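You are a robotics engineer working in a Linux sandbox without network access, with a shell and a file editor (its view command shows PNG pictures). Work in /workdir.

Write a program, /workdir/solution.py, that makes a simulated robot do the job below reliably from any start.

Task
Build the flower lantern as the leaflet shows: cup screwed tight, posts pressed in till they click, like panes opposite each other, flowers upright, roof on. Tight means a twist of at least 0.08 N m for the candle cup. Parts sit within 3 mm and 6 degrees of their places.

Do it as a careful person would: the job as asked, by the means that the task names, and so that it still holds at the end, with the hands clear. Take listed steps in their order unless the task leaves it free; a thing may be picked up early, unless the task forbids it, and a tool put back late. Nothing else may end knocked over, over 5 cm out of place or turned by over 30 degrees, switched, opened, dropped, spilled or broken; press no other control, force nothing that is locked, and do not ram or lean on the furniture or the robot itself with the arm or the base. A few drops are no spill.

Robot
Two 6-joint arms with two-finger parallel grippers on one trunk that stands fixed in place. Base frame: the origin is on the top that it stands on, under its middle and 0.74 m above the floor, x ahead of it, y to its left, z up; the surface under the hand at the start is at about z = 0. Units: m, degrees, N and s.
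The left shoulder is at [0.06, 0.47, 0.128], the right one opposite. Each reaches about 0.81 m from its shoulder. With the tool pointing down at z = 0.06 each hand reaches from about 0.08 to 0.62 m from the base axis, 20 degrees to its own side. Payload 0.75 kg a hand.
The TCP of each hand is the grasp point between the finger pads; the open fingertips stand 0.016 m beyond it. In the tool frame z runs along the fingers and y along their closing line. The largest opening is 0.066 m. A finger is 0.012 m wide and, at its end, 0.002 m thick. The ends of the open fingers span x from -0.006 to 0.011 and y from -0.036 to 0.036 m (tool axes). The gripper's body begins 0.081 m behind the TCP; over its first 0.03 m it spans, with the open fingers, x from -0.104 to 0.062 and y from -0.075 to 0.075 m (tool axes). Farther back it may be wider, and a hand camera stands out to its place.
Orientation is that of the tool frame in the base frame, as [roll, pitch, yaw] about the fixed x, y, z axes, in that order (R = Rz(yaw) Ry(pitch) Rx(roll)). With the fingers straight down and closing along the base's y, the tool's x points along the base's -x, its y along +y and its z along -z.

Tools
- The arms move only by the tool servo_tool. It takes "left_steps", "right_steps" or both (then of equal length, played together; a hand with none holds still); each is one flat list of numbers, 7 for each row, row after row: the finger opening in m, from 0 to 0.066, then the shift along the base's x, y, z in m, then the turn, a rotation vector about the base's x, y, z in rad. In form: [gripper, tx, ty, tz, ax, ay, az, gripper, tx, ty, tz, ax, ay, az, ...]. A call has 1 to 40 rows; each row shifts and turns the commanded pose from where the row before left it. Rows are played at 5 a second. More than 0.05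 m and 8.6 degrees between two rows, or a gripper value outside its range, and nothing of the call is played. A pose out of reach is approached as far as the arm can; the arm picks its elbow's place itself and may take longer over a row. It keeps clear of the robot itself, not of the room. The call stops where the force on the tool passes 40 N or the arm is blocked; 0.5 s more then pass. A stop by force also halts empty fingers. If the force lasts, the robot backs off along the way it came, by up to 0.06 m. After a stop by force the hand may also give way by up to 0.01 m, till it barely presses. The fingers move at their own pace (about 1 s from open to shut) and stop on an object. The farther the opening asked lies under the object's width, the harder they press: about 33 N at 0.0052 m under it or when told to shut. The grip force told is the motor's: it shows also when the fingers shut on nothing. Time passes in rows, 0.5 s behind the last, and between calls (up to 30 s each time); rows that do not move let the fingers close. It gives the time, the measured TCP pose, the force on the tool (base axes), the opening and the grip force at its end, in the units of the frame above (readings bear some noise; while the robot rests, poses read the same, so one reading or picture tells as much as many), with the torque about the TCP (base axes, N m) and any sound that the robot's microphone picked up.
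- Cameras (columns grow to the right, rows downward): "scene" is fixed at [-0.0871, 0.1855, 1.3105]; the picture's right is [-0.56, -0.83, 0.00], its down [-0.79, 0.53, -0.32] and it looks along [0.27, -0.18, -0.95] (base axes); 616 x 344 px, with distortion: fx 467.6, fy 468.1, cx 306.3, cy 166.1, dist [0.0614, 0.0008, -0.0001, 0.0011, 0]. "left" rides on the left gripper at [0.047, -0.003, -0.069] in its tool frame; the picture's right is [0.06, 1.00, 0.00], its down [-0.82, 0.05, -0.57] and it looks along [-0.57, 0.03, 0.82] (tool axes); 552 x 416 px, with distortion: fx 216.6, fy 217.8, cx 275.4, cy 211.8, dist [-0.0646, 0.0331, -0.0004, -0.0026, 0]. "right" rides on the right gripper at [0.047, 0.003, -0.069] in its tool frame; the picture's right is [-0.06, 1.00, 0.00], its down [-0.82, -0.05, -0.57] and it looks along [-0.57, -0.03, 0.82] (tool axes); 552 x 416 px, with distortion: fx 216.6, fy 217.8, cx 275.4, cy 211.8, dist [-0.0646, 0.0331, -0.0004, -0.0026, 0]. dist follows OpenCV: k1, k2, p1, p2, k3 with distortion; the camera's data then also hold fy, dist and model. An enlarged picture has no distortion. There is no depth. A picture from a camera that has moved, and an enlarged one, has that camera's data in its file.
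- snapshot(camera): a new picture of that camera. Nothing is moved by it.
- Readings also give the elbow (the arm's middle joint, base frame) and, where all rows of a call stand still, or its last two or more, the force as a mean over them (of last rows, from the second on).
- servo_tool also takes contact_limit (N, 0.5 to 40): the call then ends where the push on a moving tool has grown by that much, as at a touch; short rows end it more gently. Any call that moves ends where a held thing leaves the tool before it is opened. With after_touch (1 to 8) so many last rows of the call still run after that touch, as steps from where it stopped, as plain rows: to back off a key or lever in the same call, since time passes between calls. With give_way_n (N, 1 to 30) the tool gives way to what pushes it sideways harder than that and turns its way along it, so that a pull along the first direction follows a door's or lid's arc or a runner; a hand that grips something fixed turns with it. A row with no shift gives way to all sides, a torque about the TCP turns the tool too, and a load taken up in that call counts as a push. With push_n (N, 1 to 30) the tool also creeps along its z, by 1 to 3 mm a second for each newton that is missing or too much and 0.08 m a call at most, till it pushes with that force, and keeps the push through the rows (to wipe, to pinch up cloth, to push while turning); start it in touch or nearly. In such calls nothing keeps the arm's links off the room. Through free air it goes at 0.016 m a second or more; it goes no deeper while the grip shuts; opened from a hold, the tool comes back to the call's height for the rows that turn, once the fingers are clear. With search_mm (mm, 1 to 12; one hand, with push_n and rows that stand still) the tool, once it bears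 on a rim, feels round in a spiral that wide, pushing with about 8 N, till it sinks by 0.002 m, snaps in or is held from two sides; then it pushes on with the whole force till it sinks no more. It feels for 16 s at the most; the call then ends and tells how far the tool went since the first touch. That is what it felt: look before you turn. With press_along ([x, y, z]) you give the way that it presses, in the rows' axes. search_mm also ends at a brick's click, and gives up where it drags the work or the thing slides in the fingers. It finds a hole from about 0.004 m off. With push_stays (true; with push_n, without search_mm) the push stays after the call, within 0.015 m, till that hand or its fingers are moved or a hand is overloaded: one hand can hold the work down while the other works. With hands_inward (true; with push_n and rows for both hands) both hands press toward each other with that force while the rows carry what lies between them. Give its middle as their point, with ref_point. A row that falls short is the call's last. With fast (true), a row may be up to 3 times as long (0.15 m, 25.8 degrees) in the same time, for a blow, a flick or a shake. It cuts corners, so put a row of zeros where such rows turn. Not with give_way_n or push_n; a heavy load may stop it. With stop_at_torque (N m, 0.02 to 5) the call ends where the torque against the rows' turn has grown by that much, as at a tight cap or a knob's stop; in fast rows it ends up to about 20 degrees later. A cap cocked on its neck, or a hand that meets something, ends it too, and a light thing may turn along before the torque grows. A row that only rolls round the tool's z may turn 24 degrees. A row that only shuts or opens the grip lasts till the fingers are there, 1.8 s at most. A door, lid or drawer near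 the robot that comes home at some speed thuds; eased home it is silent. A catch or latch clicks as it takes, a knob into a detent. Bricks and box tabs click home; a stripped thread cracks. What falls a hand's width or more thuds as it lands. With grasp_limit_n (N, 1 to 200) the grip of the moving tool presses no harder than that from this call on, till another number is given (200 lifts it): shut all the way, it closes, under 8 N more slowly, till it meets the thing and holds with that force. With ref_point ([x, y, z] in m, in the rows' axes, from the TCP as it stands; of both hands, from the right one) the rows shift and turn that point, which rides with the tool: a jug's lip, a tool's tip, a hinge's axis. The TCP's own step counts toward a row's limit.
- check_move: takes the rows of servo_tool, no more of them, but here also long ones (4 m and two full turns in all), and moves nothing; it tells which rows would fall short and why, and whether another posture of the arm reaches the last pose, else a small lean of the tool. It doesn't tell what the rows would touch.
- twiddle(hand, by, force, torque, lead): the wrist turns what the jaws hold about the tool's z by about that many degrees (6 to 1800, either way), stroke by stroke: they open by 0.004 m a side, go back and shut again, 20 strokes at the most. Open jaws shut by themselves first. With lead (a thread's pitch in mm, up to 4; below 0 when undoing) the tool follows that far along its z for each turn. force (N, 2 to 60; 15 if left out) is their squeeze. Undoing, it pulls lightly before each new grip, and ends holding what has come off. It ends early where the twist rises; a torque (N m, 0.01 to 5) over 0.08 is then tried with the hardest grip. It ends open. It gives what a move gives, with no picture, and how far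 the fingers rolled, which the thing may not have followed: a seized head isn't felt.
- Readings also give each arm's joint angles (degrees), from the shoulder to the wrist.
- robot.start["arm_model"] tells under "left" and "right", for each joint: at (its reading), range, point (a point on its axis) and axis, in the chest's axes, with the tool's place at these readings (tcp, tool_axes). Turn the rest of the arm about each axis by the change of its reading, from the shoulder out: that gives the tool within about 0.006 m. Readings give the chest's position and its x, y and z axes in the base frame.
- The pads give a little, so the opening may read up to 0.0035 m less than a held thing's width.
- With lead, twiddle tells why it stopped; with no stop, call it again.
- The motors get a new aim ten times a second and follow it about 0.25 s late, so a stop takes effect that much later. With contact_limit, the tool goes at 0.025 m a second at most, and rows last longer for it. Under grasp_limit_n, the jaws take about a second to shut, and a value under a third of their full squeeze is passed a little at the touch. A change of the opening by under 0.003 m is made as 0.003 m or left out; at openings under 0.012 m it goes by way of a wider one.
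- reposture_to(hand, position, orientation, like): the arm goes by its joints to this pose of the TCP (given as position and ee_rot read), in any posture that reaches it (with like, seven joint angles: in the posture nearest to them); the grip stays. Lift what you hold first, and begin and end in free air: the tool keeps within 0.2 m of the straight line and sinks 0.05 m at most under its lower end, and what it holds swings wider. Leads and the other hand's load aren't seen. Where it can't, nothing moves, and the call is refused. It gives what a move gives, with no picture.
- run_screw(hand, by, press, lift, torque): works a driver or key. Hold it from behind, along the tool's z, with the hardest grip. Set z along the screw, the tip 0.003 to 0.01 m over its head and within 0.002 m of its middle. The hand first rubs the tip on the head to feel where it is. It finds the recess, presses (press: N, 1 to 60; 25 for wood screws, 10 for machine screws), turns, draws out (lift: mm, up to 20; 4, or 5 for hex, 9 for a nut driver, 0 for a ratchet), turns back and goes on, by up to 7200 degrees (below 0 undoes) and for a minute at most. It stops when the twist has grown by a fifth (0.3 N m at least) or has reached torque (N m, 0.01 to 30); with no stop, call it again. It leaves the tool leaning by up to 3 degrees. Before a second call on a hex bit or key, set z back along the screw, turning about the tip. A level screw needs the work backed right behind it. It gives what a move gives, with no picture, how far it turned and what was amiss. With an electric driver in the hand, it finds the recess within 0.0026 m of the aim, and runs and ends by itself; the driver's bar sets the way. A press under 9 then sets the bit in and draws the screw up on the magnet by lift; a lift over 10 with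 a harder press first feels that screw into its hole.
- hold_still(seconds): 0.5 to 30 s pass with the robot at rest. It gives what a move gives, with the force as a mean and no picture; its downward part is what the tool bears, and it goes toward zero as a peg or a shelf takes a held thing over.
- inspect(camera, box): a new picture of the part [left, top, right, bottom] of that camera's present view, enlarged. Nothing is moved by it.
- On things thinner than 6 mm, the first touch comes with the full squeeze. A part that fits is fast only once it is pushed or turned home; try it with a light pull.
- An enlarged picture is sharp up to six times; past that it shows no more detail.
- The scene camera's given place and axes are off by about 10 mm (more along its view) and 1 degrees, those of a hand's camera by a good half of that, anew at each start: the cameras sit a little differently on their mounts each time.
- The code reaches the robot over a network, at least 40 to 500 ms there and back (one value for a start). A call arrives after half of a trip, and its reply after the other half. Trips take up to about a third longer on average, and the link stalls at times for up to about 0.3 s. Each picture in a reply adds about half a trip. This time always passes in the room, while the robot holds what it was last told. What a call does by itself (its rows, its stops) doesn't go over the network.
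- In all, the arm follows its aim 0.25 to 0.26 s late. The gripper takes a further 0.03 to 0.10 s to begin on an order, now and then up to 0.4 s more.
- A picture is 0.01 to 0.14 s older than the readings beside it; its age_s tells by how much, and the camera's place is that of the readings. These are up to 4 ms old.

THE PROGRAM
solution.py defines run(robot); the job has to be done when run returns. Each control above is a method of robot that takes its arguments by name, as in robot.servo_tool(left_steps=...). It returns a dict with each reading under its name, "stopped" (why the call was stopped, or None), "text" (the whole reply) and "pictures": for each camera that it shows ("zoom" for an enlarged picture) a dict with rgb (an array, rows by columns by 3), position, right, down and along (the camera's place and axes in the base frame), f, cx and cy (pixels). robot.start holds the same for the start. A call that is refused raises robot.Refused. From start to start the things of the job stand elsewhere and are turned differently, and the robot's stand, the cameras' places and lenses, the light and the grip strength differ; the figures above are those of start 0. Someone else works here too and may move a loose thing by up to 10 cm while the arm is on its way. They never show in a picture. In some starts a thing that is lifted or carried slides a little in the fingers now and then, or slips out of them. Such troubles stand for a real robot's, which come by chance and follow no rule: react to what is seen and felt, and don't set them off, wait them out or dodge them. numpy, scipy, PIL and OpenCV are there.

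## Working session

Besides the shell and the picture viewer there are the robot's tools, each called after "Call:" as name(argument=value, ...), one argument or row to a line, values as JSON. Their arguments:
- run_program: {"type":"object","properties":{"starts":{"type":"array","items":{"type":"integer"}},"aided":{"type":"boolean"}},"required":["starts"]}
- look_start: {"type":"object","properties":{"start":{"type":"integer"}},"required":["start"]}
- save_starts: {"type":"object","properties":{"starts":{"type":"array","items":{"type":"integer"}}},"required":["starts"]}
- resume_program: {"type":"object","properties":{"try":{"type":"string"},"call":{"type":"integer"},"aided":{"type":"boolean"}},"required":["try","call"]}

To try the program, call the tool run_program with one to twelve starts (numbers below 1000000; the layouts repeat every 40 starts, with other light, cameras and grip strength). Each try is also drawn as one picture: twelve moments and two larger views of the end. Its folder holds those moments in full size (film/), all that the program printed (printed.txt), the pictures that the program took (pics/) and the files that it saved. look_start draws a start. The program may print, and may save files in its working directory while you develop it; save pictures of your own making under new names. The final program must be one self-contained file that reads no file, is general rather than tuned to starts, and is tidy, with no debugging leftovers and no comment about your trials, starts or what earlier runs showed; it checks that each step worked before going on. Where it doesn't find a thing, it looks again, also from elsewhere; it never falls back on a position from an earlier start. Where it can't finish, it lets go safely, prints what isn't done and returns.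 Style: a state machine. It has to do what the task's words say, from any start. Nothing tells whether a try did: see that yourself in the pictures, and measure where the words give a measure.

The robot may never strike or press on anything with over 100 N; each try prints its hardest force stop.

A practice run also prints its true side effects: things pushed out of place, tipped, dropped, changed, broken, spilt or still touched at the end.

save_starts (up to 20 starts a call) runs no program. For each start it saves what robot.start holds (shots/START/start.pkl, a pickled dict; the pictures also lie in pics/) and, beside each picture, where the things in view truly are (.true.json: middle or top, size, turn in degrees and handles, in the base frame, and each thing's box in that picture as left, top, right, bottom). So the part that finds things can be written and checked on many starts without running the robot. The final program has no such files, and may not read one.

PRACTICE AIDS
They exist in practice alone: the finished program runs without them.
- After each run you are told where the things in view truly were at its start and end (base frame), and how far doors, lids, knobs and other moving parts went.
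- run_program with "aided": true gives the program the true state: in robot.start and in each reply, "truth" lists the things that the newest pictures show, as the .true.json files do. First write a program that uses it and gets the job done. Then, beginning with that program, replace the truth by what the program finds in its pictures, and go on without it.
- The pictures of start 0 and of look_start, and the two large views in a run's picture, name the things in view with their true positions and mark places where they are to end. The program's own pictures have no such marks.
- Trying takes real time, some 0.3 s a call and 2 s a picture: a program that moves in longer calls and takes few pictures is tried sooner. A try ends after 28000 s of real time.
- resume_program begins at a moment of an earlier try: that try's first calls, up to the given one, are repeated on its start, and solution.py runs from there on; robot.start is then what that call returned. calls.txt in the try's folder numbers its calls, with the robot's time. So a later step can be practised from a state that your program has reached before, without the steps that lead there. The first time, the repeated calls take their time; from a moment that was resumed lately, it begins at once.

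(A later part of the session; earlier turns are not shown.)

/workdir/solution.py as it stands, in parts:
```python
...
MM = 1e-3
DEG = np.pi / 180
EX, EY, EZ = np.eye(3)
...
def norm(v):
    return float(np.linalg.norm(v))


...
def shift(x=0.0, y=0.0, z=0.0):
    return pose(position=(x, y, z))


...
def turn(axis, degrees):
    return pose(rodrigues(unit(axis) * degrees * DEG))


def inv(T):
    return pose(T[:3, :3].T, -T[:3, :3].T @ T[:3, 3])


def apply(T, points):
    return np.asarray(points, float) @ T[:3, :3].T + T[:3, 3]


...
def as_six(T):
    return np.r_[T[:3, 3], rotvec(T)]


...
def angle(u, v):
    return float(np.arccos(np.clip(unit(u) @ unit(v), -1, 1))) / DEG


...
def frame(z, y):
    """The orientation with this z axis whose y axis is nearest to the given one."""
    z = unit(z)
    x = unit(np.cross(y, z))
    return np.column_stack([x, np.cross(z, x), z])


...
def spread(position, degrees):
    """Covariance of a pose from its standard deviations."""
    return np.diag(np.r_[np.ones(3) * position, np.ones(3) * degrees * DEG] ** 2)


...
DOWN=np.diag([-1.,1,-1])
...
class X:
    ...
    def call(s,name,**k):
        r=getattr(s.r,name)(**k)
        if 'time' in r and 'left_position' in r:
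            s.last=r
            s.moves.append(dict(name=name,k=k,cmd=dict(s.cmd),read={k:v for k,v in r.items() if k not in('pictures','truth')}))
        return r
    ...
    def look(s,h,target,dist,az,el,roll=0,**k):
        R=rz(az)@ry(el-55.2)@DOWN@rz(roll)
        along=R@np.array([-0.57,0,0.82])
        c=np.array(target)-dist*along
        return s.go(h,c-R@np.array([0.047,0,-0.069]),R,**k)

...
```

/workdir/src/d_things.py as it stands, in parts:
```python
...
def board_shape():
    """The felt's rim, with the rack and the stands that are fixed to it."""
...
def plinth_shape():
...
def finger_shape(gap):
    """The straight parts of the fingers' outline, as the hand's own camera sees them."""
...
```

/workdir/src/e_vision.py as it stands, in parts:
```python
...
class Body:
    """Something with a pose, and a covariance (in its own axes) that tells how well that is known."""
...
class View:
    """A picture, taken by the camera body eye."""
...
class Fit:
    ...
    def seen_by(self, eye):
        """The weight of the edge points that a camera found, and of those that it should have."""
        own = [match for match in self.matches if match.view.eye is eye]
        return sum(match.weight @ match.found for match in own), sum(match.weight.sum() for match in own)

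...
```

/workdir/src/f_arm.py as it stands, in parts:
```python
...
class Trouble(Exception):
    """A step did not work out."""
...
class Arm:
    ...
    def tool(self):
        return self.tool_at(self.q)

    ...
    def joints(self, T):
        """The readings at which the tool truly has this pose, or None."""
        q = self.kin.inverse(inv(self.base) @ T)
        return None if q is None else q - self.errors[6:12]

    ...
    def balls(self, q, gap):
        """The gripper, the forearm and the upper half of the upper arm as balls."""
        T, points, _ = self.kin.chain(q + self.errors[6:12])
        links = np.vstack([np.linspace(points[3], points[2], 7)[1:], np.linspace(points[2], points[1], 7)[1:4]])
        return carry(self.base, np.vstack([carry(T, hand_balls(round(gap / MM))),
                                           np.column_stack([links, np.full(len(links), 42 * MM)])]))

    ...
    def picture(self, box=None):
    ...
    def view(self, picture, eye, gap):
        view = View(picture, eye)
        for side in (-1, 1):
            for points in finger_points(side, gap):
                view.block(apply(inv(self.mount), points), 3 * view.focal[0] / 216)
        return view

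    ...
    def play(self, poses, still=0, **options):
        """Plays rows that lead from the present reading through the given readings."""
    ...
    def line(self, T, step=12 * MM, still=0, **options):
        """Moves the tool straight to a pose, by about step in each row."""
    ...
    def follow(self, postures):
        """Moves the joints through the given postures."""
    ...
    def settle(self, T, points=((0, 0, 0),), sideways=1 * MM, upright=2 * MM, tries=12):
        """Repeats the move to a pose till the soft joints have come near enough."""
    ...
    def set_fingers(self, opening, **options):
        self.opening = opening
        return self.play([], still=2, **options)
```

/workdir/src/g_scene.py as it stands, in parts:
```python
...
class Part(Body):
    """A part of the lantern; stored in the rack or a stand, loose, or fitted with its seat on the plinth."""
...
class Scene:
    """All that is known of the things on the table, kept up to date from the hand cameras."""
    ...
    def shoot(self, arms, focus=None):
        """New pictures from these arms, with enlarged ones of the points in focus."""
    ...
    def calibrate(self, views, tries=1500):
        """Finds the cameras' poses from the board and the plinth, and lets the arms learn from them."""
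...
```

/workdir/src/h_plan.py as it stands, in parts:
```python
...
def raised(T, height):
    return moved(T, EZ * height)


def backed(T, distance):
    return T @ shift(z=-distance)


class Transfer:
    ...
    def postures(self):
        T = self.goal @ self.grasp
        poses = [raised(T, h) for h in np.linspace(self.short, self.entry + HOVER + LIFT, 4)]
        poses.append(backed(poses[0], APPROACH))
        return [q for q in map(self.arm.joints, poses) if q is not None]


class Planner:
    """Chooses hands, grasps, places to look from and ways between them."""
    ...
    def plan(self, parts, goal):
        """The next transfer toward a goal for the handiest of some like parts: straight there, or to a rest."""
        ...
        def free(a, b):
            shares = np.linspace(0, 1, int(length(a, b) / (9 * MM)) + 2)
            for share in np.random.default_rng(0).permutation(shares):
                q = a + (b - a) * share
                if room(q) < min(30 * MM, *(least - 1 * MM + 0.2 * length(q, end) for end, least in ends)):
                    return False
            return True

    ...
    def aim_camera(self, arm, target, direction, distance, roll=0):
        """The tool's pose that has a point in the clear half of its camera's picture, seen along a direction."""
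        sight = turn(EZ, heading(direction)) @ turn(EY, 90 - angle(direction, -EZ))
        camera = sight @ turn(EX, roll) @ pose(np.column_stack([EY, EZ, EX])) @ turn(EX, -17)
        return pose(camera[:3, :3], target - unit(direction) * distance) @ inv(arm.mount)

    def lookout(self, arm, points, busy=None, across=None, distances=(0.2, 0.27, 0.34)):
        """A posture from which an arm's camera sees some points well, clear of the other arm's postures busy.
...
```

```bash
cd /workdir; cat > src/j_hands.py <<'E'


# ---------------------------------------------------------------- handling

class Handler:
    """Picks parts up, carries them and sets them down, watched by both cameras."""

    def __init__(self, scene):
        self.scene, self.planner = scene, Planner(scene)

    def home(self, arm):
        side = np.sign(arm.kin.shoulder[1])
        return arm.joints(shift(0.24, side * 0.37, 0.31) @ turn(EZ, -side * 45) @ DOWN)

    def travel(self, arm, q, near=()):
        route = self.planner.route(arm, q, near)
        other = self.scene.other(arm)
        if route is None and not other.held:
            aside = self.planner.route(other, self.home(other))
            if aside:
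                other.follow(aside)
                route = self.planner.route(arm, q, near)
        if route is None:
            raise Trouble(f'the {arm.hand} arm finds no free way')
        arm.follow(route)

    def watch(self, arm, points, busy=None, across=None):
        """Brings an empty hand to where it sees some points; tells whether there is such a place."""
        q = self.planner.lookout(arm, points, busy, across)
        arm.opening = OPEN
        self.travel(arm, self.home(arm) if q is None else q)
        return q is not None

    def outline(self, kind, T):
        return apply(T, kind.balls[::3, :3])

    def pick(self, way):
        arm, part, kind = way.arm, way.part, way.part.kind
        near = [part.T[:3, 3]]
        arm.opening = kind.opening
        self.travel(arm, arm.joints(backed(part.T @ way.grasp, APPROACH)), near)
        seen = self.scene.measure(part, self.scene.look([arm], self.outline(kind, part.T)), part.cov)
        if seen.support < 0.5:
            raise Trouble(f'the {part.name} is not where it was')
        part.T = seen.T
        T = part.T @ way.grasp
        arm.line(backed(T, APPROACH / 2))
        arm.settle(backed(T, APPROACH / 2), sideways=2.5 * MM, upright=4 * MM)
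        arm.line(T, step=8 * MM)
        arm.settle(T, [mm(0, 0, 10), mm(0, 0, -30)], sideways=1.3 * MM)
        arm.set_fingers(0.0)
        if not kind.width - 5 * MM < arm.gap < kind.width + 2.5 * MM:
            raise Trouble(f'the fingers missed the {part.name}')
        grip = inv(arm.tool) @ part.T
        grip[1, 3] -= apply(grip, apply(way.grasp, PAD))[1]
        arm.held, arm.grip, part.stored = part, grip, False
        arm.line(raised(arm.tool, LIFT), step=8 * MM)

    def sense_grip(self, arms, focus):
        """Measures how the first of these arms holds its part."""
        arm = arms[0]
        views = self.scene.look(arms, focus)
        seen = self.scene.measure(arm.held, views, spread(2 * MM, 2.5), tries=3000)
        if seen.support < 0.45:
            raise Trouble(f'the {arm.held.name} is not seen in the hand')
        arm.grip = inv(arm.tool) @ seen.T
        return seen

    def tool_for(self, arm, T):
        return T @ inv(arm.grip)

    def bearing(self, arm):
        """The points of the held part that meet the lantern first, in the tool's frame."""
        points = {PANE: mm((0, -43, 0), (0, 43, 0)), ROOF: mm((48, 48, 0), (-48, -48, 0))}
        return apply(arm.grip, points.get(arm.held.kind, np.zeros((1, 3))))

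    def carry_over(self, way):
        """Brings the held part to just over its first touch of the lantern."""
        arm, kind = way.arm, way.part.kind
        hover = raised(way.goal, way.entry + HOVER)
        self.travel(arm, arm.joints(hover @ way.grasp))
        arms = [arm, self.scene.other(arm)]
        focus = np.vstack([self.outline(kind, hover), self.outline(kind, raised(way.goal, way.entry - 12 * MM))])
        for _ in range(2):
            arm.settle(self.tool_for(arm, hover), self.bearing(arm), sideways=1.5 * MM, upright=4 * MM)
            self.sense_grip(arms, focus)

    def descend(self, arm, goal, heights):
        """Lowers the held part step by step, putting its sideways error right on the way."""
        for height in heights:
            T = self.tool_for(arm, raised(goal, height))
            arm.line(T)
        return arm.settle(T, self.bearing(arm), sideways=0.6 * MM, upright=2 * MM)

    def offset(self, arm, goal):
        """Where the held part is, in the frame of its goal."""
        return (inv(goal) @ arm.tool @ arm.grip)[:3, 3]

    def release(self, arm):
        part = arm.held
        part.T = arm.tool @ arm.grip
        arm.set_fingers(part.kind.opening)
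        arm.held = None
        arm.line(backed(arm.tool, APPROACH + 5 * MM), step=8 * MM)
E
cat > exp/devlib.py <<'E'


# ---------------------------------------------------------------- DEV
import pickle,time
np.set_printoptions(precision=2,suppress=True,linewidth=200)
LOGF=open('log.txt','w')
def log(*a): print(*a,file=LOGF,flush=True)
def six(T): return (as_six(T)*[1e3,1e3,1e3,57.3,57.3,57.3]).round(1).tolist()
class Rec:
    def __init__(s,robot): s.r=robot; s.start=robot.start; s.Refused=robot.Refused; s.calls=[]; s.truth={}; s.last=robot.start
    def __getattr__(s,name):
        def f(**k):
            r=getattr(s.r,name)(**k)
            c=dict(r); c['pictures']={n:{a:b for a,b in p.items() if a!='rgb'} for n,p in r.get('pictures',{}).items()}
            s.calls.append((name,k,c))
            if 'time' in r and 'left_position' in r: s.last=r
            extra=[(a,b) for a,b in r.items() if a not in s.start and 'mean' not in a and a not in('truth','stopped','text','pictures')]
            if r.get('stopped') or extra: log('   #',len(s.calls),name,'STOP' if r.get('stopped') else '',r.get('stopped'),extra)
            return r
        return f
    def save(s): pickle.dump((s.start,s.calls),open('calls.pkl','wb'))
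def stub_survey(job,robot):
    sc,pl=job.scene,job.planner; T={}; shots=[]
    def note(r):
        for t in r.get('truth') or []: T[t['name']]=t
    note(robot.start)
    for arm in sc.arms:
        side=np.sign(arm.kin.shoulder[1]); own=[]
        for (target,eye,roll),gap in zip((((0.32,0.25,0),(0.24,0.3,0.38),0),((0.3,0.0,0),(0.2,0.2,0.36),30),((0.3,0.0,0),(0.36,0.22,0.34),-30),((0.3,0.2,0),(0.15,0.24,0.33),0)),(66,25,45,66)):
            target,eye=np.array(target)*(1,side,1),np.array(eye)*(1,side,1)
            q=arm.joints(pl.aim_camera(arm,target,target-eye,norm(target-eye),roll*side)); arm.opening=gap*MM
            arm.follow([q]); pic=arm.picture(); note(robot.calls[-1][2]); own.append((pic,arm.gap)); shots.append((arm,pic,arm.q,arm.gap))
            if gap!=45: own.append((arm.picture([138,150,414,358]),arm.gap))
        arm.follow([job.home(arm)])
        eye=Body(None,arm.told_mount.copy(),spread(5*MM,0.6))
        f=Fit([(View(p,eye),Body(finger_shape(g),np.eye(4))) for p,g in own],[eye],tries=3000); arm.seen_mount=eye.T
        log('mount',six(inv(arm.told_mount)@eye.T),np.round(list(f.support.values()),2))
    b=T['lantern plinth']; W=shift(*b['centre'][:2])@turn(EZ,b['yaw']+90)
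    sc.board=Body(board_shape(),W); sc.plinth=Body(plinth_shape(),W,sc.CREEP)
    tight=spread(mm(.7,.7,.2),np.array([.7,.7,1.5]))
    sc.parts=[Part(POST,W@shift(*p,BOARD_TOP),tight) for p in RACK_PLACES]+[Part(PANE,W@shift(*p,BOARD_TOP),tight,n) for p,n in zip(STAND_PLACES,('lavender','heather','heather','lavender'))]
    for p in sc.parts: p.stored=True
    for n,k in(('candle cup',CUP),('beeswax candle',CANDLE),('lantern roof',ROOF)):
        t=T[n]; c=t['centre']; sc.parts.append(Part(k,shift(c[0],c[1],t['foot_top_z'][0])@turn(EZ,t['yaw']+90),spread(mm(2,2,.3),np.array([.3,.3,2]))))
    for arm,pic,q,gap in shots:
        v=arm.view(pic,arm.eye(q),gap); f=sc.calibrate([v],tries=5000); log('cal',arm.hand,np.round(f.seen_by(v.eye)))
    for arm in sc.arms: log(arm.hand,arm.errors[:3]*1e3,arm.errors[3:12]/DEG,arm.errors[12:15]*1e3,arm.errors[15:]/DEG)
def state(tag,arm,goal=None):
    r=arm.robot.last
    log(tag,'#',len(arm.robot.calls),'t',r['time'],'off',six(inv(goal)@arm.tool@arm.grip) if goal is not None else '','F',r[arm.hand+'_ft_force'],'T',r[arm.hand+'_torque'],'gap',round(arm.gap*1e3,1),r[arm.hand+'_grasp_force'])
_measure=Scene.measure
def measure(s,part,views,cov,tries=1500):
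    b=_measure(s,part,views,cov,tries)
    log('   measure',part.name,'#',len(s.arms[0].robot.calls),six(inv(part.T)@b.T),'sup %.2f n %.0f'%(b.support,b.count),'sd',(np.sqrt(np.diag(b.cov))*[1e3,1e3,1e3,57,57,57]).round(2).tolist())
    return b
Scene.measure=measure
_cal=Scene.calibrate
def cal(s,views,tries=1500):
    f=_cal(s,views,tries)
    log('   calib',[(e.arm.hand[0],six(inv(p)@e.T),np.round(f.seen_by(e)).tolist()) for e,p in zip(f.free[:-1],f.prior)],'plinth',[six(inv(s.board.T)@s.plinth.T)[i] for i in(0,1,5)])
    return f
Scene.calibrate=cal
E
cat > exp/e10.py <<'E'
def run(robot):
    robot=Rec(robot)
    try: go(robot)
    finally: robot.save()
def go(robot):
    job=Handler(Scene(robot)); sc,pl=job.scene,job.planner
    stub_survey(job,robot)
    def begin(name,seat):
        goal=sc.plinth.T@seat
        way,direct=pl.plan([p for p in sc.parts if p.name==name and p.seat is None],goal)
        arm=way.arm; log('==',name,arm.hand,direct,round(way.cost,1),round(angle(way.grasp[:3,2],-EZ)))
        other=sc.other(arm)
        job.travel(other,job.home(other))
        job.pick(way); state('picked',arm)
        job.watch(other,job.outline(way.part.kind,raised(way.goal,way.entry+HOVER)),way.postures()+[arm.q])
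        job.carry_over(way); state('hover',arm,way.goal)
        return way,arm,other
    way,arm,other=begin('cup',shift(z=PLINTH_TOP))
    job.descend(arm,way.goal,mm(16,13,11)); state('near',arm,way.goal)
    for h in(8,6,4,2,0,-2):
        arm.line(job.tool_for(arm,raised(way.goal,h*MM))); state(f'h{h}',arm,way.goal)
    focus=job.outline(CUP,raised(way.goal,4*MM))
    job.sense_grip([arm,other],focus); state('seen',arm,way.goal)
    for k in range(5):
        r=arm.call('twiddle',hand=arm.hand,by=360,lead=1.25,torque=0.15); log(r['text'][:700]); state('tw',arm,way.goal)
        b=sc.measure(way.part,sc.look([arm,other],focus),spread(2*MM,2)); log('cup at',six(inv(way.goal)@b.T))
        if r['stopped'] : break
    job.release(arm); way.part.seat=inv(sc.plinth.T)@way.goal
    job.travel(arm,job.home(arm))
    b=sc.measure(way.part,sc.look([other],focus),spread(2*MM,2)); log('cup at',six(inv(way.goal)@b.T))
    way,arm,other=begin('post',shift(PITCH,-PITCH,PLINTH_TOP-10*MM))
    v=sc.shoot([other],apply(arm.tool@arm.grip,mm((-8,-8,0),(8,8,0),(0,0,15),(0,0,-12))))
    job.descend(arm,way.goal,mm(18,15,13)); state('near',arm,way.goal)
    for h in(10,8,6,4,2,0,-2,-2,-2,-2,-3,-3,-3):
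        arm.line(job.tool_for(arm,raised(way.goal,h*MM))); state(f'h{h}',arm,way.goal)
    job.sense_grip([arm,other],job.outline(POST,way.goal)); state('seen',arm,way.goal)
    v=sc.shoot([other],apply(arm.tool@arm.grip,mm((-8,-8,0),(8,8,0),(0,0,15),(0,0,-12))))
    r=arm.play([],still=10,push_n=20,press_along=[0,0,-1]); log(r['text'][:700]); state('push',arm,way.goal)
    job.sense_grip([arm,other],job.outline(POST,way.goal)); state('seen',arm,way.goal)
    job.release(arm)
    b=sc.measure(way.part,sc.look([arm,other],job.outline(POST,way.goal)),spread(2*MM,2)); log('post at',six(inv(way.goal)@b.T))
E
cat > mk.sh <<'E'
#!/bin/bash
cd /workdir; cat src/*.py "$@" > solution.py; python -m py_compile solution.py
E
chmod +x mk.sh; ./mk.sh exp/devlib.py exp/e10.py
```

```text
(no output)
```

Call:
run_program(
  starts=[3],
  aided=true,
)

```text
start 3: the program ran to its end; ended at 210 s after 142 calls; force stops 0; side effects: none; picture: runs/010_start3/film.png
truly, at the start (base frame, m): lantern plinth middle [0.313, 0.0, 0.025], turned -90.0 degrees; beeswax candle middle [0.02, 0.201, 0.032], turned 42.0 degrees; lavender pane middle [0.373, -0.155, 0.067], turned -90.0 degrees; heather pane middle [0.373, -0.28, 0.067], turned -90.0 degrees; heather pane middle [0.253, -0.155, 0.067], turned -90.0 degrees; lavender pane middle [0.253, -0.28, 0.067], turned -90.0 degrees; lantern roof middle [0.368, 0.18, 0.04], turned -90.0 degrees; candle cup middle [0.226, 0.151, 0.024], turned -144.0 degrees; grooved post middle [0.228, 0.305, 0.081], turned -90.0 degrees; grooved post middle [0.288, 0.305, 0.081], turned -90.0 degrees; grooved post middle [0.348, 0.305, 0.081], turned -90.0 degrees; grooved post middle [0.408, 0.305, 0.081], turned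 -90.0 degrees; flower lantern work board middle [0.313, 0.0, 0.014], turned -90.0 degrees; pink fluted bead middle [0.383, 0.45, 0.023], turned -90.0 degrees; flower lantern leaflet middle [0.566, 0.017, 0.133], turned -90.0 degrees; purple square bead middle [0.253, 0.45, 0.024], turned -42.0 degrees
truly, at the end (base frame, m): lantern plinth middle [0.316, 0.003, 0.025], turned -94.0 degrees; beeswax candle middle [0.02, 0.201, 0.032], turned 42.0 degrees; lavender pane middle [0.373, -0.155, 0.067], turned -90.0 degrees; heather pane middle [0.373, -0.28, 0.067], turned -90.0 degrees; heather pane middle [0.253, -0.155, 0.067], turned -90.0 degrees; lavender pane middle [0.253, -0.28, 0.067], turned -90.0 degrees; lantern roof middle [0.368, 0.18, 0.04], turned -90.0 degrees; candle cup middle [0.316, 0.003, 0.047], turned 1.0 degrees; grooved post middle [0.228, 0.305, 0.081], turned -90.0 degrees; grooved post middle [0.36, -0.048, 0.089], turned -91.0 degrees; grooved post middle [0.348, 0.305, 0.081], turned -90.0 degrees; grooved post middle [0.408, 0.305, 0.081], turned -90.0 degrees; flower lantern work board middle [0.313, 0.0, 0.014], turned -90.0 degrees; flower lantern leaflet middle [0.566, 0.017, 0.133], turned -90.0 degrees
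```

```bash
cd /workdir; cat runs/010_start3/log.txt | cut -c1-420
```

```text
   # 1 servo_tool  None [("left joints allow a turn about the tool's z of", [180.0, -170.0])]
   # 2 snapshot  None [('taken', '')]
   # 3 inspect  None [('1.94 times; it has an f, cx and cy of its own', '')]
   # 4 servo_tool  None [("left joints allow a turn about the tool's z of", [150.0, -200.0])]
   # 5 snapshot  None [('taken', '')]
   # 6 inspect  None [('1.94 times; it has an f, cx and cy of its own', '')]
   # 7 servo_tool  None [("left joints allow a turn about the tool's z of", [130.0, -210.0])]
   # 8 snapshot  None [('taken', '')]
   # 9 servo_tool  None [("left joints allow a turn about the tool's z of", [220.0, -130.0])]
   # 10 snapshot  None [('taken', '')]
   # 11 inspect  None [('1.94 times; it has an f, cx and cy of its own', '')]
   # 12 servo_tool  None [("left joints allow a turn about the tool's z of", [150.0, -190.0])]
mount [2.8, -1.8, 6.0, 0.1, 0.6, 0.1] [0.98 0.98 0.85 0.89 0.94 0.95 0.94]
   # 13 servo_tool  None [("right joints allow a turn about the tool's z of", [170.0, -180.0])]
   # 14 snapshot  None [('taken', '')]
   # 15 inspect  None [('1.94 times; it has an f, cx and cy of its own', '')]
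   # 16 servo_tool  None [("right joints allow a turn about the tool's z of", [200.0, -150.0])]
   # 17 snapshot  None [('taken', '')]
   # 18 inspect  None [('1.94 times; it has an f, cx and cy of its own', '')]
   # 19 servo_tool  None [("right joints allow a turn about the tool's z of", [210.0, -130.0])]
   # 20 snapshot  None [('taken', '')]
   # 21 servo_tool  None [("right joints allow a turn about the tool's z of", [130.0, -220.0])]
   # 22 snapshot  None [('taken', '')]
   # 23 inspect  None [('1.94 times; it has an f, cx and cy of its own', '')]
   # 24 servo_tool  None [("right joints allow a turn about the tool's z of", [190.0, -150.0])]
mount [-2.6, -2.4, 2.4, -0.3, -0.8, -0.3] [0.96 0.96 0.88 0.84 0.85 0.99 1.  ]
   calib [('l', [0.7, -1.7, 13.6, 1.0, 2.4, 1.9], [214.0, 259.0])] plinth [0.0, 0.0, 0.0]
cal left [214. 259.]
   calib [('l', [1.2, 2.7, -6.4, -0.9, 0.7, 0.0], [216.0, 239.0])] plinth [-0.2, -0.1, 0.0]
cal left [216. 239.]
   calib [('l', [0.9, 1.7, -4.6, -1.0, 0.1, -0.3], [271.0, 306.0])] plinth [-0.2, -0.1, 0.1]
cal left [271. 306.]
   calib [('l', [1.3, 2.7, -2.8, -0.2, -0.0, -0.0], [356.0, 392.0])] plinth [-0.3, 0.1, 0.1]
cal left [356. 392.]
   calib [('r', [5.2, -4.7, 0.4, -0.9, -0.6, 5.2], [303.0, 327.0])] plinth [-0.1, 0.1, 0.0]
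cal right [303. 327.]
   calib [('r', [1.7, -1.9, -2.3, -0.1, 0.3, 0.1], [378.0, 447.0])] plinth [-0.3, -0.1, 0.1]
cal right [378. 447.]
   calib [('r', [-0.2, -0.7, -0.2, -0.1, 0.0, 0.1], [389.0, 476.0])] plinth [-0.1, -0.1, 0.1]
cal right [389. 476.]
   calib [('r', [0.5, 0.3, 0.1, 0.0, -0.1, -0.0], [315.0, 338.0])] plinth [-0.3, -0.1, 0.1]
cal right [315. 338.]
left [ 1.91 -4.87 -0.77] [-0.43  0.26 -0.84  0.09  0.17  0.69 -3.27  0.37  0.  ] [0.21 0.14 0.29] [-0.12  0.04  0.01]
right [-3.95 -3.31 -1.98] [ 0.05 -0.23 -0.86 -0.1  -0.15  0.38  2.4  -1.36  4.31] [ 0.44 -0.05 -0.09] [-0.08  0.12  0.06]
== cup left True 0.8 0
   # 25 servo_tool  None [("right joints allow a turn about the tool's z of", [190.0, -150.0])]
   # 26 servo_tool  None [("left joints allow a turn about the tool's z of", [300.0, -40.0])]
   # 27 snapshot  None [('taken', '')]
   # 28 inspect  None [('3.69 times; it has an f, cx and cy of its own', '')]
   calib [('l', [-1.1, 0.3, -0.4, -0.2, -0.1, -0.2], [442.0, 479.0])] plinth [-0.3, -0.1, 0.1]
   measure cup # 28 [-0.1, -0.0, -0.2, 0.9, 0.4, -0.0] sup 0.62 n 458 sd [0.05, 0.04, 0.06, 0.11, 0.13, 1.99]
   # 29 servo_tool  None [("left joints allow a turn about the tool's z of", [300.0, -40.0])]
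   # 30 servo_tool  None [("left joints allow a turn about the tool's z of", [300.0, -40.0])]
   # 31 servo_tool  None [("left joints allow a turn about the tool's z of", [300.0, -40.0])]
   # 32 servo_tool  None [("left joints allow a turn about the tool's z of", [300.0, -40.0])]
   # 33 servo_tool  None [("left joints allow a turn about the tool's z of", [300.0, -40.0])]
picked # 33 t 66.7 off  F [0.5, -1.5, -5.6] T [-0.13, -0.16, 0.0] gap 44.5 31.7
   # 34 servo_tool  None [("right joints allow a turn about the tool's z of", [130.0, -220.0])]
   # 35 servo_tool  None [("left joints allow a turn about the tool's z of", [290.0, -50.0])]
   # 36 servo_tool  None [("left joints allow a turn about the tool's z of", [290.0, -50.0])]
   # 37 servo_tool  None [("left joints allow a turn about the tool's z of", [290.0, -50.0])]
   # 38 snapshot  None [('taken', '')]
   # 39 inspect  None [('2.44 times; it has an f, cx and cy of its own', '')]
   # 40 snapshot  None [('taken', '')]
   # 41 inspect  None [('4.90 times; it has an f, cx and cy of its own', '')]
   calib [('l', [0.2, 0.7, 0.9, 0.0, -0.1, 0.0], [257.0, 324.0]), ('r', [0.2, -0.1, 0.2, 0.1, -0.0, 0.1], [480.0, 516.0])] plinth [-0.0, 0.3, -0.0]
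   measure cup # 41 [-0.3, -0.1, -0.1, -0.7, 0.2, 0.0] sup 0.79 n 706 sd [0.03, 0.03, 0.03, 0.06, 0.08, 2.49]
   # 42 snapshot  None [('taken', '')]
   # 43 inspect  None [('2.43 times; it has an f, cx and cy of its own', '')]
   # 44 snapshot  None [('taken', '')]
   # 45 inspect  None [('4.91 times; it has an f, cx and cy of its own', '')]
   calib [('l', [0.3, 0.2, 0.1, 0.0, -0.0, 0.0], [267.0, 326.0]), ('r', [0.1, -0.0, 0.1, 0.0, -0.0, 0.0], [480.0, 515.0])] plinth [-0.0, 0.3, -0.0]
   measure cup # 45 [-0.1, 0.0, 0.0, 0.0, -0.0, 0.0] sup 0.79 n 706 sd [0.03, 0.03, 0.03, 0.06, 0.08, 2.49]
hover # 45 t 81.9 off [-0.4, -0.2, 19.1, -0.6, 0.5, -0.4] F [-4.4, 6.8, -0.7] T [-0.12, -0.02, 0.04] gap 44.5 32.2
   # 46 servo_tool  None [("left joints allow a turn about the tool's z of", [290.0, -50.0])]
   # 47 servo_tool  None [("left joints allow a turn about the tool's z of", [290.0, -50.0])]
   # 48 servo_tool  None [("left joints allow a turn about the tool's z of", [290.0, -50.0])]
   # 49 servo_tool  None [("left joints allow a turn about the tool's z of", [290.0, -50.0])]
near # 49 t 86.6 off [-0.1, 0.3, 12.9, 0.2, 0.1, 0.2] F [-6.0, 8.9, -2.2] T [-0.12, -0.13, 0.01] gap 44.5 31.9
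   # 50 servo_tool  None [("left joints allow a turn about the tool's z of", [290.0, -50.0])]
h8 # 50 t 87.4 off [2.1, -1.6, 11.9, -0.3, -0.4, -0.2] F [1.0, 0.9, 2.0] T [0.21, 0.07, 0.01] gap 44.5 32.1
   # 51 servo_tool  None [("left joints allow a turn about the tool's z of", [290.0, -50.0])]
h6 # 51 t 88.2 off [1.5, -1.5, 8.1, -0.3, -0.3, -0.3] F [1.4, -3.3, 9.9] T [0.24, 0.16, 0.04] gap 44.5 32.5
   # 52 servo_tool  None [("left joints allow a turn about the tool's z of", [290.0, -50.0])]
h4 # 52 t 89.0 off [1.6, -1.6, 8.1, 0.1, -0.6, -0.2] F [2.1, -5.2, 14.3] T [0.23, 0.17, -0.05] gap 44.5 31.6
   # 53 servo_tool  None [("left joints allow a turn about the tool's z of", [290.0, -50.0])]
h2 # 53 t 89.9 off [1.6, -1.5, 8.0, -0.1, -0.9, -0.1] F [1.2, -4.1, 16.1] T [0.35, 0.12, -0.01] gap 44.5 31.6
   # 54 servo_tool  None [("left joints allow a turn about the tool's z of", [290.0, -50.0])]
h0 # 54 t 90.7 off [1.6, -1.5, 7.9, -0.1, -1.0, -0.1] F [-2.2, 0.5, 21.7] T [0.19, 0.12, -0.01] gap 44.5 31.7
   # 55 servo_tool  None [("left joints allow a turn about the tool's z of", [290.0, -50.0])]
h-2 # 55 t 91.5 off [0.5, -1.4, -2.9, 0.0, 0.0, -0.2] F [-1.8, -1.3, 18.1] T [0.07, -0.03, -0.04] gap 44.6 31.1
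   # 56 snapshot  None [('taken', '')]
   # 57 inspect  None [('2.63 times; it has an f, cx and cy of its own', '')]
   # 58 snapshot  None [('taken', '')]
   # 59 inspect  None [('4.90 times; it has an f, cx and cy of its own', '')]
   calib [('l', [-0.1, 0.3, 0.3, 0.0, -0.0, -0.0], [279.0, 321.0]), ('r', [0.3, -0.0, -0.2, -0.0, 0.0, 0.0], [493.0, 537.0])] plinth [0.1, 0.2, -0.1]
   measure cup # 59 [-1.3, 2.5, 5.5, 0.4, 0.3, -0.0] sup 0.76 n 696 sd [0.03, 0.04, 0.03, 0.06, 0.08, 2.49]
seen # 59 t 91.5 off [-0.4, 1.6, 2.8, 0.5, 0.3, -0.1] F [-1.8, -1.3, 18.1] T [0.07, -0.03, -0.04] gap 44.6 31.1
   # 60 twiddle STOP the twist at the wrist rose to the torque asked for [('fingers rolled', 193.0), ('strokes', 4)]
time: 121.4
left_position: [0.3167, 0.0037, 0.0509]
left_ee_rot: [-178.5, 2.2, -7.4]
left_ft_force: [-1.7, 4.0, 0.0]
left_mean force: [-1.14, 2.81, 1.82]
left_torque: [0.2, 0.02, -0.04]
left_finger_gap: 0.0642
left_grasp_force: 0.1
left_joint angles: [60.8, 42.5, 0.0, 58.7, 0.9, 81.2, -126.8]
left_elbow: [0.18, 0.2551, 0.3091]
right_position: [0.2071, -0.0895, 0.2005]
right_ee_rot: [-170.8, 36.1, -127.0]
right_ft_force: [-0.1, 0.7, 0.4]
right_mean force: [-0.08, -0.33, 0.74]
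right_torque: [-0.07, 0.0, -0.03]
right_finger_gap: 0.0659
right_grasp_force: 0.2
right_joint angles: [80.5, -7.4, 0.0, 111.5, -31.6, 51.5, 45.1]
right_elbow: [0.063, -0.45, 0.433]
chest position: [0.0001, 0.0001, 0.1278
tw # 60 t 121.4 off [-2.5, 7.6, 1.8, 3.9, -0.2, 111.0] F [-1.7, 4.0, 0.0] T [0.2, 0.02, -0.04] gap 64.2 0.1
   # 61 snapshot  None [('taken', '')]
   # 62 inspect  None [('2.95 times; it has an f, cx and cy of its own', '')]
   # 63 snapshot  None [('taken', '')]
   # 64 inspect  None [('4.88 times; it has an f, cx and cy of its own', '')]
   calib [('l', [0.0, 0.0, 0.0, 0.0, 0.0, 0.0], [115.0, 404.0]), ('r', [-0.0, 0.1, 0.2, -0.0, 0.0, -0.0], [260.0, 463.0])] plinth [0.1, 0.2, -0.1]
   measure cup # 64 [-4.5, 0.3, 1.3, -1.6, 2.1, -0.0] sup 0.76 n 812 sd [0.02, 0.03, 0.02, 0.06, 0.06, 1.99]
cup at [-1.2, 4.3, 3.2, 0.7, -0.1, 111.0]
   # 65 servo_tool  None [("left joints allow a turn about the tool's z of", [40.0, -300.0])]
   # 66 servo_tool  None [("left joints allow a turn about the tool's z of", [40.0, -300.0])]
   # 67 servo_tool  None [("left joints allow a turn about the tool's z of", [150.0, -200.0])]
   # 68 servo_tool  None [("left joints allow a turn about the tool's z of", [160.0, -180.0])]
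   # 69 snapshot  None [('taken', '')]
   # 70 inspect  None [('4.88 times; it has an f, cx and cy of its own', '')]
   calib [('r', [0.0, -0.0, 0.2, 0.0, 0.0, -0.1], [376.0, 680.0])] plinth [0.1, 0.2, -0.1]
   measure cup # 70 [-0.7, 4.0, 3.1, 0.5, 0.2, -0.0] sup 0.83 n 372 sd [0.07, 0.23, 0.17, 0.1, 0.13, 1.99]
cup at [-0.7, 4.0, 3.1, 0.5, 0.2, -0.0]
== post left True 0.5 20
   # 71 servo_tool  None [("right joints allow a turn about the tool's z of", [190.0, -150.0])]
   # 72 servo_tool  None [("left joints allow a turn about the tool's z of", [90.0, -250.0])]
   # 73 snapshot  None [('taken', '')]
   # 74 inspect  None [('2.71 times; it has an f, cx and cy of its own', '')]
   calib [('l', [0.9, 2.1, 0.8, 0.2, 0.1, 0.4], [1494.0, 1593.0])] plinth [0.1, 0.4, -0.1]
   measure post # 74 [-0.0, -0.4, -0.0, -0.2, 0.0, 0.1] sup 0.97 n 342 sd [0.07, 0.37, 0.14, 0.19, 0.03, 0.28]
   # 75 servo_tool  None [("left joints allow a turn about the tool's z of", [90.0, -250.0])]
   # 76 servo_tool  None [("left joints allow a turn about the tool's z of", [90.0, -250.0])]
   # 77 servo_tool  None [("left joints allow a turn about the tool's z of", [90.0, -250.0])]
   # 78 servo_tool  None [("left joints allow a turn about the tool's z of", [100.0, -250.0])]
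picked # 78 t 155.1 off  F [1.0, 0.2, -3.3] T [-0.1, -0.16, 0.05] gap 15.2 32.2
   # 79 servo_tool  None [("right joints allow a turn about the tool's z of", [240.0, -110.0])]
   # 80 servo_tool  None [("left joints allow a turn about the tool's z of", [130.0, -210.0])]
   # 81 servo_tool  None [("left joints allow a turn about the tool's z of", [140.0, -210.0])]
   # 82 servo_tool  None [("left joints allow a turn about the tool's z of", [140.0, -200.0])]
   # 83 servo_tool  None [("left joints allow a turn about the tool's z of", [140.0, -210.0])]
   # 84 servo_tool  None [("left joints allow a turn about the tool's z of", [140.0, -210.0])]
   # 85 servo_tool  None [("left joints allow a turn about the tool's z of", [140.0, -210.0])]
   # 86 servo_tool  None [("left joints allow a turn about the tool's z of", [140.0, -210.0])]
   # 87 servo_tool  None [("left joints allow a turn about the tool's z of", [140.0, -210.0])]
   # 88 snapshot  None [('taken', '')]
   # 89 inspect  None [('1.72 times; it has an f, cx and cy of its own', '')]
   # 90 snapshot  None [('taken', '')]
   # 91 inspect  None [('2.97 times; it has an f, cx and cy of its own', '')]
   calib [('l', [-0.6, -0.3, -0.1, 0.0, 0.0, -0.0], [316.0, 427.0]), ('r', [-0.5, -0.3, -0.0, -0.0, 0.1, 0.2], [679.0, 940.0])] plinth [0.1, 0.4, -0.1]
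   measure post # 91 [2.0, -1.1, -0.5, -0.6, -0.9, 0.6] sup 0.89 n 721 sd [0.06, 0.34, 0.06, 0.17, 0.03, 0.15]
   # 92 snapshot  None [('taken', '')]
   # 93 inspect  None [('1.72 times; it has an f, cx and cy of its own', '')]
   # 94 snapshot  None [('taken', '')]
   # 95 inspect  None [('2.97 times; it has an f, cx and cy of its own', '')]
   calib [('l', [-0.2, -0.2, -0.1, 0.0, 0.0, -0.0], [324.0, 437.0]), ('r', [-0.1, -0.1, -0.0, 0.0, 0.0, 0.0], [683.0, 943.0])] plinth [0.1, 0.4, -0.1]
   measure post # 95 [0.0, -0.0, 0.1, 0.0, 0.0, -0.0] sup 0.88 n 729 sd [0.06, 0.34, 0.06, 0.17, 0.03, 0.15]
hover # 95 t 176.0 off [1.3, -0.4, 25.6, -0.9, -0.9, 0.3] F [-1.4, 3.2, -3.9] T [-0.14, -0.13, 0.03] gap 15.2 31.5
   # 96 snapshot  None [('taken', '')]
   # 97 inspect  None [('4.84 times; it has an f, cx and cy of its own', '')]
   # 98 servo_tool  None [("left joints allow a turn about the tool's z of", [140.0, -210.0])]
   # 99 servo_tool  None [("left joints allow a turn about the tool's z of", [140.0, -210.0])]
   # 100 servo_tool  None [("left joints allow a turn about the tool's z of", [140.0, -210.0])]
   # 101 servo_tool  None [("left joints allow a turn about the tool's z of", [140.0, -210.0])]
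   # 102 servo_tool  None [("left joints allow a turn about the tool's z of", [140.0, -210.0])]
   # 103 servo_tool  None [("left joints allow a turn about the tool's z of", [140.0, -210.0])]
   # 104 servo_tool  None [("left joints allow a turn about the tool's z of", [140.0, -210.0])]
   # 105 servo_tool  None [("left joints allow a turn about the tool's z of", [140.0, -210.0])]
   # 106 servo_tool  None [("left joints allow a turn about the tool's z of", [140.0, -210.0])]
   # 107 servo_tool  None [("left joints allow a turn about the tool's z of", [140.0, -210.0])]
   # 108 servo_tool  None [("left joints allow a turn about the tool's z of", [140.0, -210.0])]
   # 109 servo_tool  None [("left joints allow a turn about the tool's z of", [140.0, -210.0])]
   # 110 servo_tool  None [("left joints allow a turn about the tool's z of", [140.0, -210.0])]
   # 111 servo_tool  None [("left joints allow a turn about the tool's z of", [140.0, -210.0])]
   # 112 servo_tool  None [("left joints allow a turn about the tool's z of", [140.0, -210.0])]
near # 112 t 190.5 off [-0.8, 0.3, 12.4, 0.1, 0.0, -0.3] F [1.5, -2.4, -2.3] T [-0.19, -0.03, 0.02] gap 15.2 32.0
   # 113 servo_tool  None [("left joints allow a turn about the tool's z of", [140.0, -210.0])]
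h10 # 113 t 191.3 off [1.0, 1.7, 14.4, 0.3, -0.3, 0.0] F [-1.3, 2.5, -2.5] T [0.11, 0.15, -0.04] gap 15.2 31.8
   # 114 servo_tool  None [("left joints allow a turn about the tool's z of", [140.0, -210.0])]
h8 # 114 t 192.2 off [1.9, -1.5, 10.1, -0.3, -0.4, 0.2] F [8.8, -11.4, 4.1] T [0.31, 0.07, -0.04] gap 15.2 31.6
   # 115 servo_tool  None [("left joints allow a turn about the tool's z of", [140.0, -210.0])]
h6 # 115 t 193.1 off [1.6, -1.0, 9.6, -0.7, -0.2, -0.0] F [0.7, -1.6, -1.1] T [-0.14, -0.07, 0.03] gap 15.0 32.0
   # 116 servo_tool  None [("left joints allow a turn about the tool's z of", [140.0, -210.0])]
h4 # 116 t 193.9 off [0.9, 0.4, 8.6, -0.3, -0.2, -0.0] F [-5.5, 9.6, -3.2] T [-0.37, -0.2, 0.01] gap 15.2 32.4
   # 117 servo_tool  None [("left joints allow a turn about the tool's z of", [140.0, -210.0])]
h2 # 117 t 194.7 off [0.9, -0.3, 8.7, -0.3, -0.3, 0.0] F [-1.5, 3.2, 7.9] T [0.28, 0.11, -0.1] gap 15.0 31.8
   # 118 servo_tool  None [("left joints allow a turn about the tool's z of", [140.0, -210.0])]
h0 # 118 t 195.5 off [2.4, -3.1, 8.5, -0.7, -0.6, 0.4] F [1.2, -0.9, 11.0] T [0.35, 0.14, -0.05] gap 15.2 31.9
   # 119 servo_tool  None [("left joints allow a turn about the tool's z of", [140.0, -210.0]), ('heard', 'snap')]
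h-2 # 119 t 196.4 off [0.1, -1.9, -4.1, -0.3, -0.0, -0.2] F [5.8, -5.2, 13.2] T [0.11, -0.17, -0.01] gap 15.4 31.5
   # 120 servo_tool  None [("left joints allow a turn about the tool's z of", [140.0, -210.0])]
h-2 # 120 t 197.3 off [0.1, -1.4, -4.0, -0.2, -0.1, -0.3] F [-2.0, 2.3, 6.7] T [-0.36, -0.17, -0.06] gap 15.2 31.7
   # 121 servo_tool  None [("left joints allow a turn about the tool's z of", [140.0, -210.0])]
h-2 # 121 t 198.1 off [0.0, -1.0, -4.0, -0.1, -0.1, -0.4] F [-1.2, 1.9, 3.6] T [-0.35, -0.28, 0.0] gap 15.2 32.3
   # 122 servo_tool  None [("left joints allow a turn about the tool's z of", [140.0, -210.0])]
h-2 # 122 t 198.9 off [-0.6, 1.1, -4.0, 0.6, 0.0, -0.3] F [-0.9, -0.2, 2.8] T [-0.16, -0.28, -0.05] gap 15.2 32.3
   # 123 servo_tool  None [("left joints allow a turn about the tool's z of", [140.0, -210.0])]
h-3 # 123 t 199.8 off [-0.3, 0.4, -4.0, 0.3, -0.1, -0.0] F [9.6, -13.1, 10.3] T [0.27, -0.2, -0.13] gap 15.2 31.7
   # 124 servo_tool  None [("left joints allow a turn about the tool's z of", [140.0, -210.0])]
h-3 # 124 t 200.6 off [-0.5, 0.5, -4.1, 0.3, -0.0, 0.0] F [3.5, -5.4, 3.8] T [-0.14, -0.45, -0.08] gap 15.2 31.7
   # 125 servo_tool  None [("left joints allow a turn about the tool's z of", [140.0, -210.0])]
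h-3 # 125 t 201.3 off [-1.1, 0.3, -4.0, 0.1, 0.4, -0.0] F [7.1, -11.7, 6.2] T [0.26, -0.39, -0.04] gap 15.2 31.6
   # 126 snapshot  None [('taken', '')]
   # 127 inspect  None [('1.71 times; it has an f, cx and cy of its own', '')]
   # 128 snapshot  None [('taken', '')]
   # 129 inspect  None [('3.47 times; it has an f, cx and cy of its own', '')]
   calib [('l', [0.1, -0.1, -0.2, 0.0, -0.0, -0.0], [302.0, 445.0]), ('r', [0.0, 0.3, 0.1, 0.0, 0.0, 0.0], [526.0, 730.0])] plinth [0.1, 0.4, -0.1]
   measure post # 129 [0.9, 0.1, 2.5, 0.0, -0.5, -0.9] sup 0.91 n 722 sd [0.05, 0.33, 0.04, 0.16, 0.03, 0.14]
seen # 129 t 201.3 off [-0.6, 0.7, -1.3, -0.0, 0.0, -1.0] F [7.1, -11.7, 6.2] T [0.26, -0.39, -0.04] gap 15.2 31.6
   # 130 snapshot  None [('taken', '')]
   # 131 inspect  None [('4.75 times; it has an f, cx and cy of its own', '')]
   # 132 servo_tool  None [("left joints allow a turn about the tool's z of", [140.0, -210.0])]
time: 205.0
left_position: [0.3595, -0.0488, 0.1396]
left_ee_rot: [-176.8, 23.6, 92.2]
left_ft_force: [1.5, 0.2, 23.4]
left_mean force: [3.46, -3.57, 17.85]
left_torque: [0.41, -0.05, -0.15]
left_finger_gap: 0.0152
left_grasp_force: 31.5
left_joint angles: [54.9, 39.2, 0.0, 50.9, 16.1, 72.2, -36.2]
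left_elbow: [0.195, 0.2771, 0.3231]
right_position: [0.332, -0.1899, 0.2372]
right_ee_rot: [-175.1, 34.4, -88.6]
right_ft_force: [-0.6, -0.9, 0.8]
right_mean force: [-0.27, -0.26, 0.19]
right_torque: [0.06, 0.04, -0.02]
right_finger_gap: 0.0659
right_grasp_force: 0.1
right_joint angles: [33.0, -9.5, 0.0, 105.7, 29.1, 63.1, -65.6]
right_elbow: [0.068, -0.4651, 0.4339]
left joints allow a turn about
push # 132 t 205.0 off [1.1, -3.8, -2.0, -1.8, -0.7, -0.6] F [1.5, 0.2, 23.4] T [0.41, -0.05, -0.15] gap 15.2 31.5
   # 133 snapshot  None [('taken', '')]
   # 134 inspect  None [('1.66 times; it has an f, cx and cy of its own', '')]
   # 135 snapshot  None [('taken', '')]
   # 136 inspect  None [('3.47 times; it has an f, cx and cy of its own', '')]
   calib [('l', [0.0, 0.3, -0.1, -0.0, 0.0, 0.0], [313.0, 446.0]), ('r', [0.1, 0.2, 0.1, 0.0, -0.0, -0.0], [520.0, 720.0])] plinth [0.1, 0.4, -0.1]
   measure post # 136 [-1.3, 3.7, 0.5, 2.2, 0.8, -0.1] sup 0.91 n 741 sd [0.05, 0.32, 0.04, 0.15, 0.03, 0.14]
seen # 136 t 205.0 off [-0.6, 0.4, -1.5, 0.3, 0.2, -0.8] F [1.5, 0.2, 23.4] T [0.41, -0.05, -0.15] gap 15.2 31.5
   # 137 servo_tool  None [("left joints allow a turn about the tool's z of", [140.0, -210.0])]
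   # 138 servo_tool  None [("left joints allow a turn about the tool's z of", [140.0, -210.0])]
   # 139 snapshot  None [('taken', '')]
   # 140 inspect  None [('1.85 times; it has an f, cx and cy of its own', '')]
   # 141 snapshot  None [('taken', '')]
   # 142 inspect  None [('3.47 times; it has an f, cx and cy of its own', '')]
   calib [('l', [-0.1, -0.0, 0.1, 0.0, 0.0, -0.0], [343.0, 484.0]), ('r', [0.0, 0.1, 0.0, 0.0, 0.0, 0.0], [532.0, 737.0])] plinth [0.1, 0.4, -0.1]
   measure post # 142 [-0.0, -0.2, 0.1, -0.3, -0.2, 0.1] sup 0.93 n 850 sd [0.05, 0.35, 0.04, 0.16, 0.03, 0.14]
post at [-0.7, 0.2, -1.4, 0.0, 0.0, -0.7]
```

```bash
cd /workdir; ls runs/010_start3/film | tr '\n' ' '; python - <<'E'
import cv2,numpy as np
P='runs/010_start3/pics/'
ims=[cv2.imread(P+n+'_zoom.png')[:416] for n in('045','059','070','097','131','057')]
cv2.imwrite('tmp/m.png',np.vstack([np.hstack(ims[:3]),np.hstack(ims[3:])]))
print(cv2.imread('runs/010_start3/film.png').shape)
E
```

```text
00_0s.png 01_13s.png 02_29s.png 03_52s.png 04_65s.png 05_80s.png 06_92s.png 07_134s.png 08_151s.png 09_179s.png 10_199s.png 11_210s.png [ WARN:0@0.006] global loadsave.cpp:275 findDecoder imread_('runs/010_start3/pics/045_zoom.png'): can't open/read file: check file path/integrity
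Traceback (most recent call last):
  File "<stdin>", line 3, in <module>
TypeError: 'NoneType' object is not subscriptable
```

View /workdir/tmp/m.png

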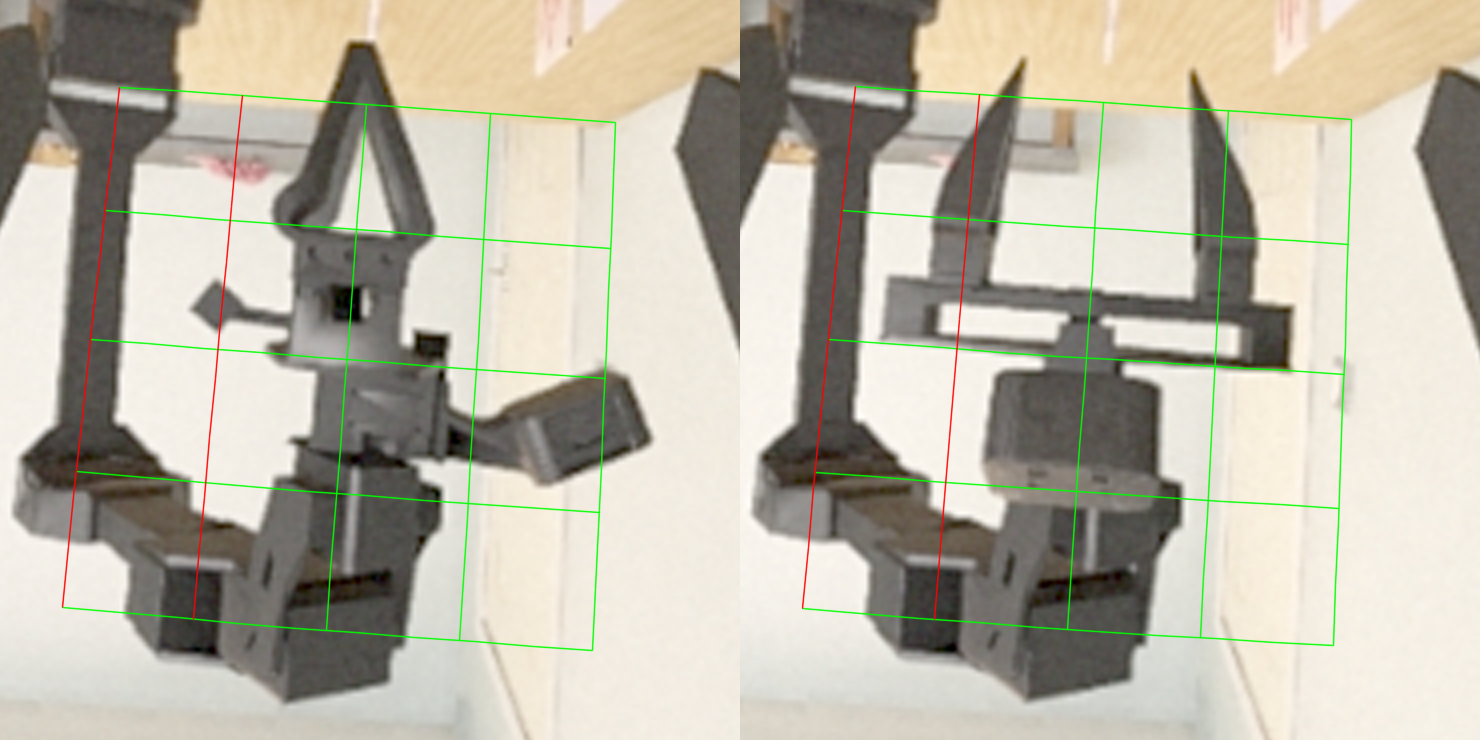

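```bash
cd /workdir; ls runs/010_start3/pics | grep png | tr '\n' ' '; sed -n 38,48p runs/010_start3/calls.txt | cut -c1-100
```

```text
000_left.png 000_right.png 000_scene.png 002_left.png 003_zoom.png 006_left.png 007_zoom.png 010_left.png 013_left.png 014_zoom.png 018_right.png 019_zoom.png 021_right.png 022_zoom.png 025_right.png 028_right.png 029_zoom.png 035_left.png 036_zoom.png 049_left.png 050_zoom.png 051_right.png 052_zoom.png 053_left.png 054_zoom.png 055_right.png 056_zoom.png 069_left.png 070_zoom.png 071_right.png 072_zoom.png 075_left.png 076_zoom.png 077_right.png 078_zoom.png 084_right.png 085_zoom.png 089_left.png 090_zoom.png 107_left.png 108_zoom.png 109_right.png 110_zoom.png 111_left.png 112_zoom.png 113_right.png 114_zoom.png 115_right.png 116_zoom.png 148_left.png 149_zoom.png 150_right.png 151_zoom.png 152_right.png 153_zoom.png 155_left.png 156_zoom.png 157_right.png 158_zoom.png 161_left.png 162_zoom.png 163_right.png 165_zoom.png 38 82.0 s snapshot
39 82.2 s inspect
40 82.3 s snapshot
41 82.4 s inspect
42 82.8 s snapshot
43 82.9 s inspect
44 83.0 s snapshot
45 83.2 s inspect
46 84.2 s servo_tool
47 85.0 s servo_tool
48 85.8 s servo_tool
```

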